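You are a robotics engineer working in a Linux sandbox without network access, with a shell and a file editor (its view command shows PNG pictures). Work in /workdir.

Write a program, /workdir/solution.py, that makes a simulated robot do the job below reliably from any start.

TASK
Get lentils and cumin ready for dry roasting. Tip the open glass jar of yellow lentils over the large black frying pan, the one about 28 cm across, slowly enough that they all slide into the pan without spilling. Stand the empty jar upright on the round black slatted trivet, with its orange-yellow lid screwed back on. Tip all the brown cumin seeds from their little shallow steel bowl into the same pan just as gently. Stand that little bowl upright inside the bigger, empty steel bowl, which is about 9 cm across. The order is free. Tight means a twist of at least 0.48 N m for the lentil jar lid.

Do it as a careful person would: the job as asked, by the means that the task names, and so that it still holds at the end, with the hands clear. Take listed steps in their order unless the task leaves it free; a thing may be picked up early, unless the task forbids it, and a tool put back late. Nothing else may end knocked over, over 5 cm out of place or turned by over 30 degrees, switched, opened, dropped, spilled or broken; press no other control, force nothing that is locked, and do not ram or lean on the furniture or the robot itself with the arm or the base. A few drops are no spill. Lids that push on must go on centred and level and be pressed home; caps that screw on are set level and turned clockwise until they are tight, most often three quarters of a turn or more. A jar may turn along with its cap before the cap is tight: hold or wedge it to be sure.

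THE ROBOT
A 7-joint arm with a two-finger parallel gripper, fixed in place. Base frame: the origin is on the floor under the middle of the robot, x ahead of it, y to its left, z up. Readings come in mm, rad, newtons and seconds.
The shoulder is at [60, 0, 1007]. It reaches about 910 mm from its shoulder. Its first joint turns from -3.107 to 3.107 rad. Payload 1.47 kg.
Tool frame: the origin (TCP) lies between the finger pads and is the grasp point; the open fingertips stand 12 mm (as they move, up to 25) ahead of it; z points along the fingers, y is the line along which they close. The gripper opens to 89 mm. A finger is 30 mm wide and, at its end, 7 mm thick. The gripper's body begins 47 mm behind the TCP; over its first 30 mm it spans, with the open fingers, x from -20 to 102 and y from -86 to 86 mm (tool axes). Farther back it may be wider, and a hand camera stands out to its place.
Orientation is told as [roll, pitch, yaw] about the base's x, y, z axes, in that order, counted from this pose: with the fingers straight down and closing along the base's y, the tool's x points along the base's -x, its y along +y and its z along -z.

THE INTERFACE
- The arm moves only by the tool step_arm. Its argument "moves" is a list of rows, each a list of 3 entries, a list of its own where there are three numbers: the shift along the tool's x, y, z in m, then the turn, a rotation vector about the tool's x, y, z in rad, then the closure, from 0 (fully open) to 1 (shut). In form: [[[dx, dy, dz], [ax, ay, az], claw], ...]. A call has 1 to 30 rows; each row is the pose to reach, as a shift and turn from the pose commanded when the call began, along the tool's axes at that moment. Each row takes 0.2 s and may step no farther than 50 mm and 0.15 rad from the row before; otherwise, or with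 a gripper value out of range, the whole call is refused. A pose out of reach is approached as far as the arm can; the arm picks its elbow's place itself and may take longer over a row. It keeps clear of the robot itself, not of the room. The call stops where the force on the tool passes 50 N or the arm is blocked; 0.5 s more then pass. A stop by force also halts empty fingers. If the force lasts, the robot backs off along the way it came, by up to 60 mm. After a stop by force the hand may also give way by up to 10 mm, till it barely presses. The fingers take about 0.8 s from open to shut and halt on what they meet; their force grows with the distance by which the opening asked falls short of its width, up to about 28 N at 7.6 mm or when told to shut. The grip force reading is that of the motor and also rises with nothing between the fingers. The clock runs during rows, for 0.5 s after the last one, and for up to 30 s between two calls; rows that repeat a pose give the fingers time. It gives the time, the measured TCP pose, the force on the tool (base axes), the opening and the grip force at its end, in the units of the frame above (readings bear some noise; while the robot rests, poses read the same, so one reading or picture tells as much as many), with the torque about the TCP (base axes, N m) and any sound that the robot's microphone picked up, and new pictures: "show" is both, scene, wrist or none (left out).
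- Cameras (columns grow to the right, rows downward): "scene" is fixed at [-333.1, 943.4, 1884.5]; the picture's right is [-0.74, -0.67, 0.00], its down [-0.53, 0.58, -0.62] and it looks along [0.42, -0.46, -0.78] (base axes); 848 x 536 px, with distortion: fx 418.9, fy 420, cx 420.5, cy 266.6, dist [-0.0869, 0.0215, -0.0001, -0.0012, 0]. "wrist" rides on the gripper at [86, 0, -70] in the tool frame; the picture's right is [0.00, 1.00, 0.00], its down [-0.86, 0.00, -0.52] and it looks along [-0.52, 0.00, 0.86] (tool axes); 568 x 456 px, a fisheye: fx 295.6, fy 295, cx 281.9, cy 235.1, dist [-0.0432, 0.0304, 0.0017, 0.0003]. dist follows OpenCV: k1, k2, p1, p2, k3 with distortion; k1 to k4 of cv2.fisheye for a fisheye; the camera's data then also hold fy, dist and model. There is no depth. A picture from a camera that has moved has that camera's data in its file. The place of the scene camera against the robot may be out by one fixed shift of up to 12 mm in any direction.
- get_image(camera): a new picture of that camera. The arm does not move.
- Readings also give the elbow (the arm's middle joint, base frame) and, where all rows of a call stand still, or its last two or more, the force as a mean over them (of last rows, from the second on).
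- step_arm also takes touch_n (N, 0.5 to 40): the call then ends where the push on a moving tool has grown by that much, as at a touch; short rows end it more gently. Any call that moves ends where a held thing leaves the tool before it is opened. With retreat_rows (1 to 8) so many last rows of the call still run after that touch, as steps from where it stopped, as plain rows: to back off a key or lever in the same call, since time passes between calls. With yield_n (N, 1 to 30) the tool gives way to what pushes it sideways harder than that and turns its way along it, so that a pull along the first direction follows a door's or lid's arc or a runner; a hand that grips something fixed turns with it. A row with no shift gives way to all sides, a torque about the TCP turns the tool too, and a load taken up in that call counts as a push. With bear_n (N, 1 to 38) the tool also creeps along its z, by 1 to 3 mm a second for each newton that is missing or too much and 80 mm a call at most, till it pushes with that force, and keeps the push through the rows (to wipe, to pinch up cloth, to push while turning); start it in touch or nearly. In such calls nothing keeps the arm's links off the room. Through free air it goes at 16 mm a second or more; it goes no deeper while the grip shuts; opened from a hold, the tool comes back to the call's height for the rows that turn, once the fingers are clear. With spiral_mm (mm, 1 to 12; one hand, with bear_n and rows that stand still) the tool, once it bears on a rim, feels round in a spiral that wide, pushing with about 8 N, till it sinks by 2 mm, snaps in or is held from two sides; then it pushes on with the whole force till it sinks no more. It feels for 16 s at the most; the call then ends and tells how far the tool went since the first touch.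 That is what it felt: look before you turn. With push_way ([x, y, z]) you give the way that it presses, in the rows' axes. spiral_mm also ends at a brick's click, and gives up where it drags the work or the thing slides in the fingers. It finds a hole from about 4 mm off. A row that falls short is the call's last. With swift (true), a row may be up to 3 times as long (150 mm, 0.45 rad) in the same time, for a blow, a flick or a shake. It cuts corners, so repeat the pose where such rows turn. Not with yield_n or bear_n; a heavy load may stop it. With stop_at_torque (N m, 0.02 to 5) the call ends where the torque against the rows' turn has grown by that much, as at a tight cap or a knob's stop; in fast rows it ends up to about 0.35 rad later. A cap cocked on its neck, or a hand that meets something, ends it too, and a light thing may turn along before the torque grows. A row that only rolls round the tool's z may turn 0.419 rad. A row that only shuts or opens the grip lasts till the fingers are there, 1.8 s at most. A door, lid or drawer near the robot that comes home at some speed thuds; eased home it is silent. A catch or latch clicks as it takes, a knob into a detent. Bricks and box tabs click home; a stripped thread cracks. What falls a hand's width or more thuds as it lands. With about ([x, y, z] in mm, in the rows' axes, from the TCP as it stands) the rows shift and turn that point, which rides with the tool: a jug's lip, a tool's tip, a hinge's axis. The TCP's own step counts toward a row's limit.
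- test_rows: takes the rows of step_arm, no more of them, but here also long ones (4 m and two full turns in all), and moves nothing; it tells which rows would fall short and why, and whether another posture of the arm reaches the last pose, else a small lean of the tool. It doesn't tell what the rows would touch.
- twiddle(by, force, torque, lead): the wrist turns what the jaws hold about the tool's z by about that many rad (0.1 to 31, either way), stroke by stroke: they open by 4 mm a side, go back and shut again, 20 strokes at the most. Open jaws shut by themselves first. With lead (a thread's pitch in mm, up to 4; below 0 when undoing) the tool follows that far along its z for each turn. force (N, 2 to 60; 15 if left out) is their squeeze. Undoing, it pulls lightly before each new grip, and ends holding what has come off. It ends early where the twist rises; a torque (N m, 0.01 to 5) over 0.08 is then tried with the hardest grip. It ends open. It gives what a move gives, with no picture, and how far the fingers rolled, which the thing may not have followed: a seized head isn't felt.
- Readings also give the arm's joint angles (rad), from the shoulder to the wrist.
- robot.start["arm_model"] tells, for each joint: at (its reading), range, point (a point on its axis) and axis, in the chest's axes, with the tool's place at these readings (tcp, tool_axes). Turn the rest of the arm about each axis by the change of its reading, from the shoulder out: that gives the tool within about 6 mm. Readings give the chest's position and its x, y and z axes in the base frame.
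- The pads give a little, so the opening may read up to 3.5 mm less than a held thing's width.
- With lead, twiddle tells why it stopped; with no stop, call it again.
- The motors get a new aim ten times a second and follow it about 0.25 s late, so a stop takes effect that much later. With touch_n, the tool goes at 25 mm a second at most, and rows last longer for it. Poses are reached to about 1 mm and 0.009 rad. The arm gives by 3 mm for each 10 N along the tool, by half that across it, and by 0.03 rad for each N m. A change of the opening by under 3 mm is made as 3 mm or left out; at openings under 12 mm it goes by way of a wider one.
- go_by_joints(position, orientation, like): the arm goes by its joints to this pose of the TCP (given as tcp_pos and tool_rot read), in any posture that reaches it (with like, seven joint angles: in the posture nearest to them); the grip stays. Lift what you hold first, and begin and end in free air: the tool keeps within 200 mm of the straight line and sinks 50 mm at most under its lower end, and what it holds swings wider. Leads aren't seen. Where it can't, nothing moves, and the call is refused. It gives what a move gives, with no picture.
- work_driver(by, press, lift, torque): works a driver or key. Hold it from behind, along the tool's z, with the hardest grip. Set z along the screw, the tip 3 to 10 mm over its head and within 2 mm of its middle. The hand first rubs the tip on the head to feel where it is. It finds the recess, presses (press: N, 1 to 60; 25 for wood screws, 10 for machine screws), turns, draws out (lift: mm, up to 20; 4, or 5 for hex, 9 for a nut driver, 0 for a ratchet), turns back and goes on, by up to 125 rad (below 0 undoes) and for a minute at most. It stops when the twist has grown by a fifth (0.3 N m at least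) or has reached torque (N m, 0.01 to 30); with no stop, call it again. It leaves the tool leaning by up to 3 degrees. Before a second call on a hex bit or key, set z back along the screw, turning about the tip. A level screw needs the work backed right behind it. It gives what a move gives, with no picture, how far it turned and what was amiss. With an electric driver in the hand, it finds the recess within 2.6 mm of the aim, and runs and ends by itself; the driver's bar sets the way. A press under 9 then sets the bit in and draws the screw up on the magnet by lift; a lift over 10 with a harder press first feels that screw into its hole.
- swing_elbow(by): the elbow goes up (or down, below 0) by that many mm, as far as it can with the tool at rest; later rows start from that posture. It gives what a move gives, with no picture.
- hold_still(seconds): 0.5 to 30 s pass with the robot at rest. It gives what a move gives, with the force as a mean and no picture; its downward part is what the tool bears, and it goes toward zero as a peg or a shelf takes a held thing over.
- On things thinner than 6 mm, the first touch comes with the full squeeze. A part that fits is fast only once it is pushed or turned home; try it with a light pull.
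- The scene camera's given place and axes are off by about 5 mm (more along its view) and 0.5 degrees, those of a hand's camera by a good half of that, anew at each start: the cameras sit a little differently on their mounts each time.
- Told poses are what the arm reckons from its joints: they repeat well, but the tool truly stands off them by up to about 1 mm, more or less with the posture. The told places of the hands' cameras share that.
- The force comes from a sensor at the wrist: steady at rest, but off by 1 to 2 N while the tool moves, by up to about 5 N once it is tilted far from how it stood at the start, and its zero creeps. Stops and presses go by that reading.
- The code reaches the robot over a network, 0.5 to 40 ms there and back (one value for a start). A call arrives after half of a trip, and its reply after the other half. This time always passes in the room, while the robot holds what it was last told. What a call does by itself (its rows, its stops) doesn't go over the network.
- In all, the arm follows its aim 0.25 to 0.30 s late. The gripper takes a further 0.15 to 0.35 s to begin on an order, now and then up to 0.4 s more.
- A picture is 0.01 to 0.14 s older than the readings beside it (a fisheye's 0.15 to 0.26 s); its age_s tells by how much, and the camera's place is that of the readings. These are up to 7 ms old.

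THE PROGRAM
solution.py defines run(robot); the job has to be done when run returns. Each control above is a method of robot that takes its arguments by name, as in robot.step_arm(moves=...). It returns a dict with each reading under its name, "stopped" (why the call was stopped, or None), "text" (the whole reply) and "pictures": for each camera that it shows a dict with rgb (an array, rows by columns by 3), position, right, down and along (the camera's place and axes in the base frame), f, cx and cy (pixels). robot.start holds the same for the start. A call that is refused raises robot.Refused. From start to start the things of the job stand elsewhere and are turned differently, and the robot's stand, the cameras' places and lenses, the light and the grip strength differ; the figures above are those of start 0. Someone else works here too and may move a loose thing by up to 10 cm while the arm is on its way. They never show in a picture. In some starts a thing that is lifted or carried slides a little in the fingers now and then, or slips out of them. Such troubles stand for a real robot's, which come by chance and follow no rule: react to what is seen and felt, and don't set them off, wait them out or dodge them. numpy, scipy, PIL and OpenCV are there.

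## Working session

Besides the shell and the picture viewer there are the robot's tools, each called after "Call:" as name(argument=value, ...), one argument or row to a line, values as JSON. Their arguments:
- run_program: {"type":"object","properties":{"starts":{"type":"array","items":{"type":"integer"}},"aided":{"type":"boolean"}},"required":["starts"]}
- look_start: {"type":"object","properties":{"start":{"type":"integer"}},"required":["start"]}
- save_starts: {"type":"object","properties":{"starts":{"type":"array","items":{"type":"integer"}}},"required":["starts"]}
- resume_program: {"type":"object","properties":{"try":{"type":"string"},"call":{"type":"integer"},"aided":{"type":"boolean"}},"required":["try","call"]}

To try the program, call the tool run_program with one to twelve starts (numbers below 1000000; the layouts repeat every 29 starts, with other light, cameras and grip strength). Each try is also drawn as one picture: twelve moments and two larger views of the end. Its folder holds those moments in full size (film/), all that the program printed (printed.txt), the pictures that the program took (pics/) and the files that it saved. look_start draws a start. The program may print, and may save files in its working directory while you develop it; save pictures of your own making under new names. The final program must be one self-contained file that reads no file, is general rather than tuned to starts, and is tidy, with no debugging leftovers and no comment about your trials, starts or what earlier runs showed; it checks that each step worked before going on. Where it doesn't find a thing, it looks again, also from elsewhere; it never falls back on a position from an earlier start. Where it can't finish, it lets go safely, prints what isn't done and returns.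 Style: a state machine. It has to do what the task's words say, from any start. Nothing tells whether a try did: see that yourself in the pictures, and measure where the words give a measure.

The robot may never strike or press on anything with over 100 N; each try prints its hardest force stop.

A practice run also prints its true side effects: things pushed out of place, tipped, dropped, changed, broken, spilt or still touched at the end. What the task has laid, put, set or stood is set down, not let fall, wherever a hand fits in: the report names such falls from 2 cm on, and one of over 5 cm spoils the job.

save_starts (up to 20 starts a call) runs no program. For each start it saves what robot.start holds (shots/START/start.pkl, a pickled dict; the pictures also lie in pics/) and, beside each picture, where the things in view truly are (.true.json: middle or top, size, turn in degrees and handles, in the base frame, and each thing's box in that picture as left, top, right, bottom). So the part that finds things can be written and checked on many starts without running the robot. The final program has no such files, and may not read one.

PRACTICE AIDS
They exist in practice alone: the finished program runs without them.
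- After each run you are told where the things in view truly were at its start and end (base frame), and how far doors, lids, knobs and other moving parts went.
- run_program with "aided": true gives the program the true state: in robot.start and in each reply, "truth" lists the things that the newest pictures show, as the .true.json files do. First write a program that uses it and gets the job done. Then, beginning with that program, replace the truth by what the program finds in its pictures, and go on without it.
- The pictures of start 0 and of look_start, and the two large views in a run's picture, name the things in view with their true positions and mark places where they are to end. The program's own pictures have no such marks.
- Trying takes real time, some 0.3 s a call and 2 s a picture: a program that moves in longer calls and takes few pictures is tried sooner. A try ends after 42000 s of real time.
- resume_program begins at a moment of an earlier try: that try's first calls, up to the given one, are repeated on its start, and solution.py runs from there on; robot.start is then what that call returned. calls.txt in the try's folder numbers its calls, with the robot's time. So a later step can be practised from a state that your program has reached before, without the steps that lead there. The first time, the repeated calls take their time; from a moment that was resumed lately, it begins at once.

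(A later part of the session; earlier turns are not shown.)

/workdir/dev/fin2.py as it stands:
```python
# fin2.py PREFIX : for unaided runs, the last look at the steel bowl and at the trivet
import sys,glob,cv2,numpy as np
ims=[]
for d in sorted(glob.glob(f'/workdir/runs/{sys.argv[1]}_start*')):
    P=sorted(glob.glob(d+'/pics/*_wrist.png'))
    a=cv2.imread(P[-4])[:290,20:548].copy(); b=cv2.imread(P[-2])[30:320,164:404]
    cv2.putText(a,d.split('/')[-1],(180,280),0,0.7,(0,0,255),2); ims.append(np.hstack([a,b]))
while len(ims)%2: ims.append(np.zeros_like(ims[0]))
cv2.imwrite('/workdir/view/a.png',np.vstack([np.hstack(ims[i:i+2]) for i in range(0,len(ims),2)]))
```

Call:
run_program(
  starts=[231,232,233,234,235,236,237,238,239,240,241,242],
)

```text
start 231: the program ran to its end; ended at 503 s after 281 calls; force stops 0; side effects: none; picture: runs/061_start231/film.png
truly, at the start (base frame, mm): lentil jar middle [320.0, 230.0, 976.0], turned -44.0 degrees; frying pan middle [-62.0, 698.0, 958.0], turned 135.0 degrees; trivet middle [587.0, 44.0, 924.0], turned 150.0 degrees; cumin bowl middle [286.0, 468.0, 926.0], turned -140.0 degrees; steel serving bowl middle [189.0, 408.0, 935.0], turned -64.0 degrees; lentil jar lid middle [261.0, 332.0, 922.0], turned -45.0 degrees
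truly, at the end (base frame, mm): lentil jar middle [587.0, 45.0, 994.0], turned -154.0 degrees; frying pan middle [-62.0, 698.0, 958.0], turned 135.0 degrees; trivet middle [587.0, 44.0, 924.0], turned 150.0 degrees; cumin bowl middle [185.0, 410.0, 930.0], turned -124.0 degrees; steel serving bowl middle [188.0, 408.0, 935.0], turned -64.0 degrees; lentil jar lid middle [587.0, 45.0, 1052.0], turned -116.0 degrees; salt cup middle [635.0, 336.0, 937.0], turned -45.0 degrees; garam masala cup middle [579.0, 366.0, 937.0], turned -45.0 degrees
truly, parts that move: top right drawer unit pan drawer slides from 0 (shut) to 475 (open) mm: 0 at the start, 0 to 0 on the way, 0 at the end; front right knob turns from 0 (shut) to 180 (open) degrees: 0 at the start, 0 to 0 on the way, 0 at the end; front right coil turns from 0 (shut) to 100 (open) degrees: -0 at the start, -0 to -0 on the way, -0 at the end; back right knob turns from 0 (shut) to 180 (open) degrees: 0 at the start, 0 to 0 on the way, 0 at the end; back left knob turns from 0 (shut) to 180 (open) degrees: 0 at the start, 0 to 0 on the way, 0 at the end
The lid took 0.53 N m.
The job is done.

start 232: the program ran to its end; ended at 416 s after 216 calls; force stops 0; side effects: none; picture: runs/061_start232/film.png
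truly, at the start (base frame, mm): lentil jar middle [518.0, 304.0, 976.0], turned 55.0 degrees; frying pan middle [8.0, 699.0, 958.0], turned 135.0 degrees; trivet middle [660.0, 101.0, 924.0], turned 138.0 degrees; cumin bowl middle [337.0, 468.0, 926.0], turned -135.0 degrees; steel serving bowl middle [191.0, 390.0, 935.0], turned 42.0 degrees; lentil jar lid middle [332.0, 332.0, 922.0], turned -45.0 degrees
truly, at the end (base frame, mm): lentil jar middle [661.0, 102.0, 994.0], turned -30.0 degrees; frying pan middle [8.0, 699.0, 958.0], turned 135.0 degrees; trivet middle [660.0, 101.0, 924.0], turned 138.0 degrees; cumin bowl middle [190.0, 392.0, 930.0], turned -120.0 degrees; steel serving bowl middle [193.0, 390.0, 935.0], turned 41.0 degrees; lentil jar lid middle [661.0, 102.0, 1052.0], turned -43.0 degrees; salt cup middle [706.0, 336.0, 937.0], turned -45.0 degrees; garam masala cup middle [649.0, 366.0, 937.0], turned -45.0 degrees; turmeric cup middle [760.0, 370.0, 937.0], turned -45.0 degrees; spare spice cup middle [703.0, 400.0, 937.0], turned -45.0 degrees; round spice box middle [703.0, 400.0, 943.0], turned -45.0 degrees; ground coriander cup middle [647.0, 430.0, 937.0], turned -45.0 degrees
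truly, parts that move: top right drawer unit pan drawer slides from 0 (shut) to 475 (open) mm: 0 at the start, 0 to 0 on the way, 0 at the end; front right knob turns from 0 (shut) to 180 (open) degrees: 0 at the start, 0 to 0 on the way, 0 at the end; front right coil turns from 0 (shut) to 100 (open) degrees: -0 at the start, -0 to -0 on the way, -0 at the end; back right knob turns from 0 (shut) to 180 (open) degrees: 0 at the start, 0 to 0 on the way, 0 at the end; back left knob turns from 0 (shut) to 180 (open) degrees: 0 at the start, 0 to 0 on the way, 0 at the end
The lid took 0.59 N m.
The job is done.

start 233: the program ran to its end; ended at 463 s after 238 calls; force stops 0; side effects: none; picture: runs/061_start233/film.png
truly, at the start (base frame, mm): lentil jar middle [405.0, -38.0, 976.0], turned -168.0 degrees; frying pan middle [500.0, 588.0, 958.0], turned 90.0 degrees; trivet middle [507.0, -329.0, 924.0], turned 40.0 degrees; cumin bowl middle [512.0, -30.0, 926.0], turned -145.0 degrees; steel serving bowl middle [457.0, 210.0, 935.0], turned 105.0 degrees; lentil jar lid middle [470.0, 100.0, 922.0], turned -90.0 degrees
truly, at the end (base frame, mm): lentil jar middle [507.0, -329.0, 994.0], turned 109.0 degrees; frying pan middle [500.0, 588.0, 958.0], turned 90.0 degrees; trivet middle [507.0, -329.0, 924.0], turned 40.0 degrees; cumin bowl middle [458.0, 210.0, 930.0], turned -100.0 degrees; steel serving bowl middle [458.0, 209.0, 935.0], turned 105.0 degrees; lentil jar lid middle [507.0, -329.0, 1052.0], turned -148.0 degrees; salt cup middle [737.0, -162.0, 937.0], turned -90.0 degrees; garam masala cup middle [718.0, -101.0, 937.0], turned -90.0 degrees
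truly, parts that move: top right drawer unit pan drawer slides from 0 (shut) to 475 (open) mm: 0 at the start, 0 to 0 on the way, 0 at the end; front right knob turns from 0 (shut) to 180 (open) degrees: 0 at the start, 0 to 0 on the way, 0 at the end; front right coil turns from 0 (shut) to 100 (open) degrees: -0 at the start, -0 to -0 on the way, -0 at the end; back right knob turns from 0 (shut) to 180 (open) degrees: 0 at the start, 0 to 0 on the way, 0 at the end; back left knob turns from 0 (shut) to 180 (open) degrees: 0 at the start, 0 to 0 on the way, 0 at the end
The lid took 0.62 N m.
The job is done.

start 234: the program ran to its end; ended at 442 s after 225 calls; force stops 0; side effects: none; picture: runs/061_start234/film.png
truly, at the start (base frame, mm): lentil jar middle [567.0, 352.0, 976.0], turned -28.0 degrees; frying pan middle [8.0, 769.0, 958.0], turned 135.0 degrees; trivet middle [704.0, 108.0, 924.0], turned 105.0 degrees; cumin bowl middle [412.0, 480.0, 926.0], turned -37.0 degrees; steel serving bowl middle [232.0, 474.0, 935.0], turned 163.0 degrees
truly, at the end (base frame, mm): lentil jar middle [705.0, 107.0, 994.0], turned -114.0 degrees; frying pan middle [8.0, 769.0, 958.0], turned 135.0 degrees; trivet middle [704.0, 108.0, 924.0], turned 105.0 degrees; cumin bowl middle [230.0, 472.0, 930.0], turned -16.0 degrees; steel serving bowl middle [232.0, 474.0, 935.0], turned 163.0 degrees; lentil jar lid middle [705.0, 107.0, 1052.0], turned 11.0 degrees; salt cup middle [706.0, 407.0, 937.0], turned -45.0 degrees; garam masala cup middle [649.0, 436.0, 937.0], turned -45.0 degrees
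truly, parts that move: top right drawer unit pan drawer slides from 0 (shut) to 475 (open) mm: 0 at the start, 0 to 0 on the way, 0 at the end; front right knob turns from 0 (shut) to 180 (open) degrees: 0 at the start, 0 to 0 on the way, 0 at the end; front right coil turns from 0 (shut) to 100 (open) degrees: -0 at the start, -0 to -0 on the way, -0 at the end; back right knob turns from 0 (shut) to 180 (open) degrees: 0 at the start, 0 to 0 on the way, 0 at the end; back left knob turns from 0 (shut) to 180 (open) degrees: 0 at the start, 0 to 0 on the way, 0 at the end
The lid took 0.58 N m.
The job is done.

start 235: the program ran to its end; ended at 468 s after 242 calls; force stops 0; side effects: none; picture: runs/061_start235/film.png
truly, at the start (base frame, mm): lentil jar middle [377.0, 359.0, 976.0], turned -60.0 degrees; frying pan middle [-62.0, 699.0, 958.0], turned 135.0 degrees; trivet middle [598.0, 98.0, 924.0], turned -107.0 degrees; cumin bowl middle [228.0, 534.0, 926.0], turned 49.0 degrees; steel serving bowl middle [120.0, 419.0, 935.0], turned 73.0 degrees; lentil jar lid middle [262.0, 332.0, 922.0], turned -45.0 degrees; dried chilli middle [289.0, 597.0, 922.0], turned -31.0 degrees
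truly, at the end (base frame, mm): lentil jar middle [599.0, 99.0, 994.0], turned -152.0 degrees; frying pan middle [-62.0, 699.0, 958.0], turned 135.0 degrees; trivet middle [598.0, 98.0, 924.0], turned -107.0 degrees; cumin bowl middle [119.0, 418.0, 930.0], turned 65.0 degrees; steel serving bowl middle [120.0, 418.0, 935.0], turned 73.0 degrees; lentil jar lid middle [599.0, 99.0, 1052.0], turned -168.0 degrees; salt cup middle [635.0, 336.0, 937.0], turned -45.0 degrees; garam masala cup middle [579.0, 365.0, 937.0], turned -45.0 degrees; turmeric cup middle [689.0, 370.0, 937.0], turned -45.0 degrees; spare spice cup middle [633.0, 400.0, 937.0], turned -45.0 degrees; round spice box middle [633.0, 400.0, 943.0], turned -45.0 degrees; ground coriander cup middle [576.0, 429.0, 937.0], turned -45.0 degrees
truly, parts that move: top right drawer unit pan drawer slides from 0 (shut) to 475 (open) mm: 0 at the start, 0 to 0 on the way, 0 at the end; front right knob turns from 0 (shut) to 180 (open) degrees: 0 at the start, 0 to 0 on the way, 0 at the end; front right coil turns from 0 (shut) to 100 (open) degrees: -0 at the start, -0 to -0 on the way, -0 at the end; back right knob turns from 0 (shut) to 180 (open) degrees: 0 at the start, 0 to 0 on the way, 0 at the end; back left knob turns from 0 (shut) to 180 (open) degrees: 0 at the start, 0 to 0 on the way, 0 at the end
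The lid took 0.62 N m.
The job is done.

start 236: the program ran to its end; ended at 483 s after 251 calls; force stops 0; side effects: none; picture: runs/061_start236/film.png
truly, at the start (base frame, mm): lentil jar middle [412.0, 263.0, 976.0], turned -49.0 degrees; frying pan middle [-27.0, 734.0, 958.0], turned 135.0 degrees; trivet middle [570.0, 164.0, 924.0], turned -125.0 degrees; cumin bowl middle [350.0, 453.0, 926.0], turned -154.0 degrees; steel serving bowl middle [175.0, 437.0, 935.0], turned 74.0 degrees; lentil jar lid middle [297.0, 368.0, 922.0], turned -45.0 degrees
truly, at the end (base frame, mm): lentil jar middle [570.0, 164.0, 994.0], turned -126.0 degrees; frying pan middle [-27.0, 734.0, 958.0], turned 135.0 degrees; trivet middle [570.0, 164.0, 924.0], turned -125.0 degrees; cumin bowl middle [174.0, 436.0, 930.0], turned -152.0 degrees; steel serving bowl middle [175.0, 437.0, 935.0], turned 74.0 degrees; lentil jar lid middle [570.0, 164.0, 1052.0], turned -100.0 degrees; garam masala cup middle [614.0, 401.0, 937.0], turned -45.0 degrees; salt cup middle [671.0, 371.0, 937.0], turned -45.0 degrees; spare spice cup middle [668.0, 435.0, 937.0], turned -45.0 degrees; round spice box middle [668.0, 435.0, 943.0], turned -45.0 degrees; ground coriander cup middle [611.0, 465.0, 937.0], turned -45.0 degrees; turmeric cup middle [725.0, 405.0, 937.0], turned -45.0 degrees
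truly, parts that move: top right drawer unit pan drawer slides from 0 (shut) to 475 (open) mm: 0 at the start, 0 to 0 on the way, 0 at the end; front right knob turns from 0 (shut) to 180 (open) degrees: 0 at the start, 0 to 0 on the way, 0 at the end; front right coil turns from 0 (shut) to 100 (open) degrees: -0 at the start, -0 to -0 on the way, -0 at the end; back right knob turns from 0 (shut) to 180 (open) degrees: 0 at the start, 0 to 0 on the way, 0 at the end; back left knob turns from 0 (shut) to 180 (open) degrees: 0 at the start, 0 to 0 on the way, 0 at the end
The lid took 0.54 N m.
The job is done.

start 237: the program ran to its end; ended at 457 s after 239 calls; force stops 0; side effects: none; picture: runs/061_start237/film.png
truly, at the start (base frame, mm): lentil jar middle [470.0, 391.0, 976.0], turned 64.0 degrees; frying pan middle [8.0, 769.0, 958.0], turned 135.0 degrees; trivet middle [677.0, 132.0, 924.0], turned -107.0 degrees; cumin bowl middle [395.0, 475.0, 926.0], turned 96.0 degrees; steel serving bowl middle [291.0, 567.0, 935.0], turned 127.0 degrees; lentil jar lid middle [332.0, 403.0, 922.0], turned -45.0 degrees
truly, at the end (base frame, mm): lentil jar middle [677.0, 132.0, 994.0], turned -37.0 degrees; frying pan middle [8.0, 769.0, 958.0], turned 135.0 degrees; trivet middle [677.0, 132.0, 924.0], turned -107.0 degrees; cumin bowl middle [290.0, 567.0, 930.0], turned 113.0 degrees; steel serving bowl middle [292.0, 567.0, 935.0], turned 127.0 degrees; lentil jar lid middle [677.0, 132.0, 1052.0], turned 156.0 degrees; salt cup middle [706.0, 407.0, 937.0], turned -45.0 degrees; garam masala cup middle [649.0, 436.0, 937.0], turned -45.0 degrees; turmeric cup middle [760.0, 441.0, 937.0], turned -45.0 degrees
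truly, parts that move: top right drawer unit pan drawer slides from 0 (shut) to 475 (open) mm: 0 at the start, 0 to 0 on the way, 0 at the end; front right knob turns from 0 (shut) to 180 (open) degrees: 0 at the start, 0 to 0 on the way, 0 at the end; front right coil turns from 0 (shut) to 100 (open) degrees: -0 at the start, -0 to -0 on the way, -0 at the end; back right knob turns from 0 (shut) to 180 (open) degrees: 0 at the start, 0 to 0 on the way, 0 at the end; back left knob turns from 0 (shut) to 180 (open) degrees: 0 at the start, 0 to 0 on the way, 0 at the end
The lid took 0.62 N m.
The job is done.

start 238: the program ran to its end; ended at 458 s after 238 calls; force stops 0; side effects: none; picture: runs/061_start238/film.png
truly, at the start (base frame, mm): lentil jar middle [402.0, 274.0, 976.0], turned 153.0 degrees; frying pan middle [9.0, 769.0, 958.0], turned 135.0 degrees; trivet middle [677.0, 83.0, 924.0], turned 172.0 degrees; cumin bowl middle [398.0, 525.0, 926.0], turned -81.0 degrees; steel serving bowl middle [210.0, 504.0, 935.0], turned 94.0 degrees; lentil jar lid middle [332.0, 403.0, 922.0], turned -45.0 degrees
truly, at the end (base frame, mm): lentil jar middle [676.0, 84.0, 994.0], turned 62.0 degrees; frying pan middle [9.0, 769.0, 958.0], turned 135.0 degrees; trivet middle [677.0, 83.0, 924.0], turned 172.0 degrees; cumin bowl middle [206.0, 506.0, 930.0], turned -59.0 degrees; steel serving bowl middle [209.0, 504.0, 935.0], turned 93.0 degrees; lentil jar lid middle [676.0, 84.0, 1052.0], turned -110.0 degrees; salt cup middle [706.0, 406.0, 937.0], turned -45.0 degrees
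truly, parts that move: top right drawer unit pan drawer slides from 0 (shut) to 475 (open) mm: 0 at the start, 0 to 0 on the way, 0 at the end; front right knob turns from 0 (shut) to 180 (open) degrees: 0 at the start, 0 to 0 on the way, 0 at the end; front right coil turns from 0 (shut) to 100 (open) degrees: -0 at the start, -0 to -0 on the way, -0 at the end; back right knob turns from 0 (shut) to 180 (open) degrees: 0 at the start, 0 to 0 on the way, 0 at the end; back left knob turns from 0 (shut) to 180 (open) degrees: 0 at the start, 0 to 0 on the way, 0 at the end
The lid took 0.53 N m.
The job is done.

start 239: the program ran to its end; ended at 464 s after 248 calls; force stops 0; side effects: none; picture: runs/061_start239/film.png
truly, at the start (base frame, mm): lentil jar middle [423.0, -92.0, 976.0], turned 60.0 degrees; frying pan middle [500.0, 538.0, 958.0], turned 90.0 degrees; trivet middle [488.0, -381.0, 924.0], turned -138.0 degrees; cumin bowl middle [593.0, 90.0, 926.0], turned 97.0 degrees; steel serving bowl middle [495.0, 200.0, 935.0], turned -16.0 degrees; lentil jar lid middle [470.0, 50.0, 922.0], turned -90.0 degrees; dried chilli middle [676.0, 218.0, 922.0], turned -76.0 degrees; chilli plate middle [710.0, 235.0, 923.0], turned -90.0 degrees; dried chilli middle [716.0, 272.0, 922.0], turned -10.0 degrees; dried chilli middle [728.0, 209.0, 922.0], turned 28.0 degrees; dried chilli middle [719.0, 244.0, 923.0], turned 166.0 degrees
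truly, at the end (base frame, mm): lentil jar middle [488.0, -381.0, 994.0], turned -27.0 degrees; frying pan middle [500.0, 538.0, 958.0], turned 90.0 degrees; trivet middle [488.0, -381.0, 924.0], turned -138.0 degrees; cumin bowl middle [494.0, 202.0, 930.0], turned 111.0 degrees; steel serving bowl middle [495.0, 200.0, 935.0], turned -16.0 degrees; lentil jar lid middle [488.0, -381.0, 1052.0], turned 175.0 degrees; salt cup middle [736.0, -212.0, 937.0], turned -90.0 degrees; garam masala cup middle [718.0, -151.0, 937.0], turned -90.0 degrees
truly, parts that move: top right drawer unit pan drawer slides from 0 (shut) to 475 (open) mm: 0 at the start, 0 to 0 on the way, 0 at the end; front right knob turns from 0 (shut) to 180 (open) degrees: 0 at the start, 0 to 0 on the way, 0 at the end; front right coil turns from 0 (shut) to 100 (open) degrees: -0 at the start, -0 to -0 on the way, -0 at the end; back right knob turns from 0 (shut) to 180 (open) degrees: 0 at the start, 0 to 0 on the way, 0 at the end; back left knob turns from 0 (shut) to 180 (open) degrees: 0 at the start, 0 to 0 on the way, 0 at the end
The lid took 0.55 N m.
The job is done.

start 240: the program ran to its end; ended at 486 s after 257 calls; force stops 0; side effects: none; picture: runs/061_start240/film.png
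truly, at the start (base frame, mm): lentil jar middle [367.0, 288.0, 976.0], turned 76.0 degrees; frying pan middle [-27.0, 734.0, 958.0], turned 135.0 degrees; trivet middle [545.0, 162.0, 924.0], turned -102.0 degrees; cumin bowl middle [244.0, 553.0, 926.0], turned 123.0 degrees; steel serving bowl middle [186.0, 422.0, 935.0], turned 25.0 degrees; lentil jar lid middle [297.0, 368.0, 922.0], turned -45.0 degrees
truly, at the end (base frame, mm): lentil jar middle [548.0, 164.0, 994.0], turned 3.0 degrees; frying pan middle [-27.0, 734.0, 958.0], turned 135.0 degrees; trivet middle [545.0, 162.0, 924.0], turned -102.0 degrees; cumin bowl middle [184.0, 420.0, 930.0], turned 114.0 degrees; steel serving bowl middle [188.0, 422.0, 935.0], turned 26.0 degrees; lentil jar lid middle [548.0, 164.0, 1052.0], turned -156.0 degrees; garam masala cup middle [614.0, 401.0, 937.0], turned -45.0 degrees; salt cup middle [671.0, 371.0, 937.0], turned -45.0 degrees; spare spice cup middle [668.0, 435.0, 937.0], turned -45.0 degrees; ground coriander cup middle [611.0, 465.0, 937.0], turned -45.0 degrees; round spice box middle [668.0, 435.0, 943.0], turned -45.0 degrees
truly, parts that move: top right drawer unit pan drawer slides from 0 (shut) to 475 (open) mm: 0 at the start, 0 to 0 on the way, 0 at the end; front right knob turns from 0 (shut) to 180 (open) degrees: 0 at the start, 0 to 0 on the way, 0 at the end; front right coil turns from 0 (shut) to 100 (open) degrees: -0 at the start, -0 to -0 on the way, -0 at the end; back right knob turns from 0 (shut) to 180 (open) degrees: 0 at the start, 0 to 0 on the way, 0 at the end; back left knob turns from 0 (shut) to 180 (open) degrees: 0 at the start, 0 to 0 on the way, 0 at the end
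The lid took 0.62 N m.
The job is done.

start 241: the program ran to its end; ended at 453 s after 238 calls; force stops 0; side effects: none; picture: runs/061_start241/film.png
truly, at the start (base frame, mm): lentil jar middle [484.0, 343.0, 976.0], turned -59.0 degrees; frying pan middle [8.0, 769.0, 958.0], turned 135.0 degrees; trivet middle [596.0, 190.0, 924.0], turned -174.0 degrees; cumin bowl middle [263.0, 615.0, 926.0], turned 145.0 degrees; steel serving bowl middle [191.0, 531.0, 935.0], turned 116.0 degrees; lentil jar lid middle [332.0, 403.0, 922.0], turned -45.0 degrees
truly, at the end (base frame, mm): lentil jar middle [597.0, 191.0, 994.0], turned -133.0 degrees; frying pan middle [8.0, 769.0, 958.0], turned 135.0 degrees; trivet middle [596.0, 190.0, 924.0], turned -174.0 degrees; cumin bowl middle [193.0, 532.0, 930.0], turned 154.0 degrees; steel serving bowl middle [193.0, 531.0, 935.0], turned 116.0 degrees; lentil jar lid middle [597.0, 191.0, 1052.0], turned -32.0 degrees; garam masala cup middle [649.0, 436.0, 937.0], turned -45.0 degrees; salt cup middle [706.0, 407.0, 937.0], turned -45.0 degrees; spare spice cup middle [703.0, 471.0, 937.0], turned -45.0 degrees; round spice box middle [703.0, 471.0, 943.0], turned -45.0 degrees; ground coriander cup middle [647.0, 500.0, 937.0], turned -45.0 degrees; turmeric cup middle [760.0, 441.0, 937.0], turned -45.0 degrees
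truly, parts that move: top right drawer unit pan drawer slides from 0 (shut) to 475 (open) mm: 0 at the start, 0 to 0 on the way, 0 at the end; front right knob turns from 0 (shut) to 180 (open) degrees: 0 at the start, 0 to 0 on the way, 0 at the end; front right coil turns from 0 (shut) to 100 (open) degrees: -0 at the start, -0 to -0 on the way, -0 at the end; back right knob turns from 0 (shut) to 180 (open) degrees: 0 at the start, 0 to 0 on the way, 0 at the end; back left knob turns from 0 (shut) to 180 (open) degrees: 0 at the start, 0 to 0 on the way, 0 at the end
The lid took 0.62 N m.
The job is done.

start 242: the program ran to its end; ended at 540 s after 300 calls; force stops 0; side effects: none; picture: runs/061_start242/film.png
truly, at the start (base frame, mm): lentil jar middle [346.0, 250.0, 976.0], turned -20.0 degrees; frying pan middle [-27.0, 734.0, 958.0], turned 135.0 degrees; trivet middle [641.0, 99.0, 924.0], turned -118.0 degrees; cumin bowl middle [430.0, 383.0, 926.0], turned -159.0 degrees; steel serving bowl middle [225.0, 549.0, 935.0], turned 130.0 degrees; lentil jar lid middle [297.0, 368.0, 922.0], turned -45.0 degrees
truly, at the end (base frame, mm): lentil jar middle [640.0, 99.0, 994.0], turned -123.0 degrees; frying pan middle [-27.0, 734.0, 958.0], turned 135.0 degrees; trivet middle [641.0, 99.0, 924.0], turned -118.0 degrees; cumin bowl middle [224.0, 550.0, 930.0], turned -118.0 degrees; steel serving bowl middle [225.0, 549.0, 935.0], turned 130.0 degrees; lentil jar lid middle [640.0, 99.0, 1052.0], turned -73.0 degrees; salt cup middle [671.0, 371.0, 937.0], turned -45.0 degrees; garam masala cup middle [614.0, 401.0, 937.0], turned -45.0 degrees; turmeric cup middle [725.0, 405.0, 937.0], turned -45.0 degrees
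truly, parts that move: top right drawer unit pan drawer slides from 0 (shut) to 475 (open) mm: 0 at the start, 0 to 0 on the way, 0 at the end; front right knob turns from 0 (shut) to 180 (open) degrees: 0 at the start, 0 to 0 on the way, 0 at the end; front right coil turns from 0 (shut) to 100 (open) degrees: -0 at the start, -0 to -0 on the way, -0 at the end; back right knob turns from 0 (shut) to 180 (open) degrees: 0 at the start, 0 to 0 on the way, 0 at the end; back left knob turns from 0 (shut) to 180 (open) degrees: 0 at the start, 0 to 0 on the way, 0 at the end
empty_jar: the jar slipped out of the fingers
The lid took 0.62 N m.
stand_jar: the arm did not get there: stopped in row 5: the held thing left the tool; the commanded pose is now the measured one
The job is done.
```

```bash
cd /workdir && cmp solution.py dev/main.py && cmp solution.py runs/061_start242/solution.py && echo same && python dev/fin2.py 061
```

```text
same
```

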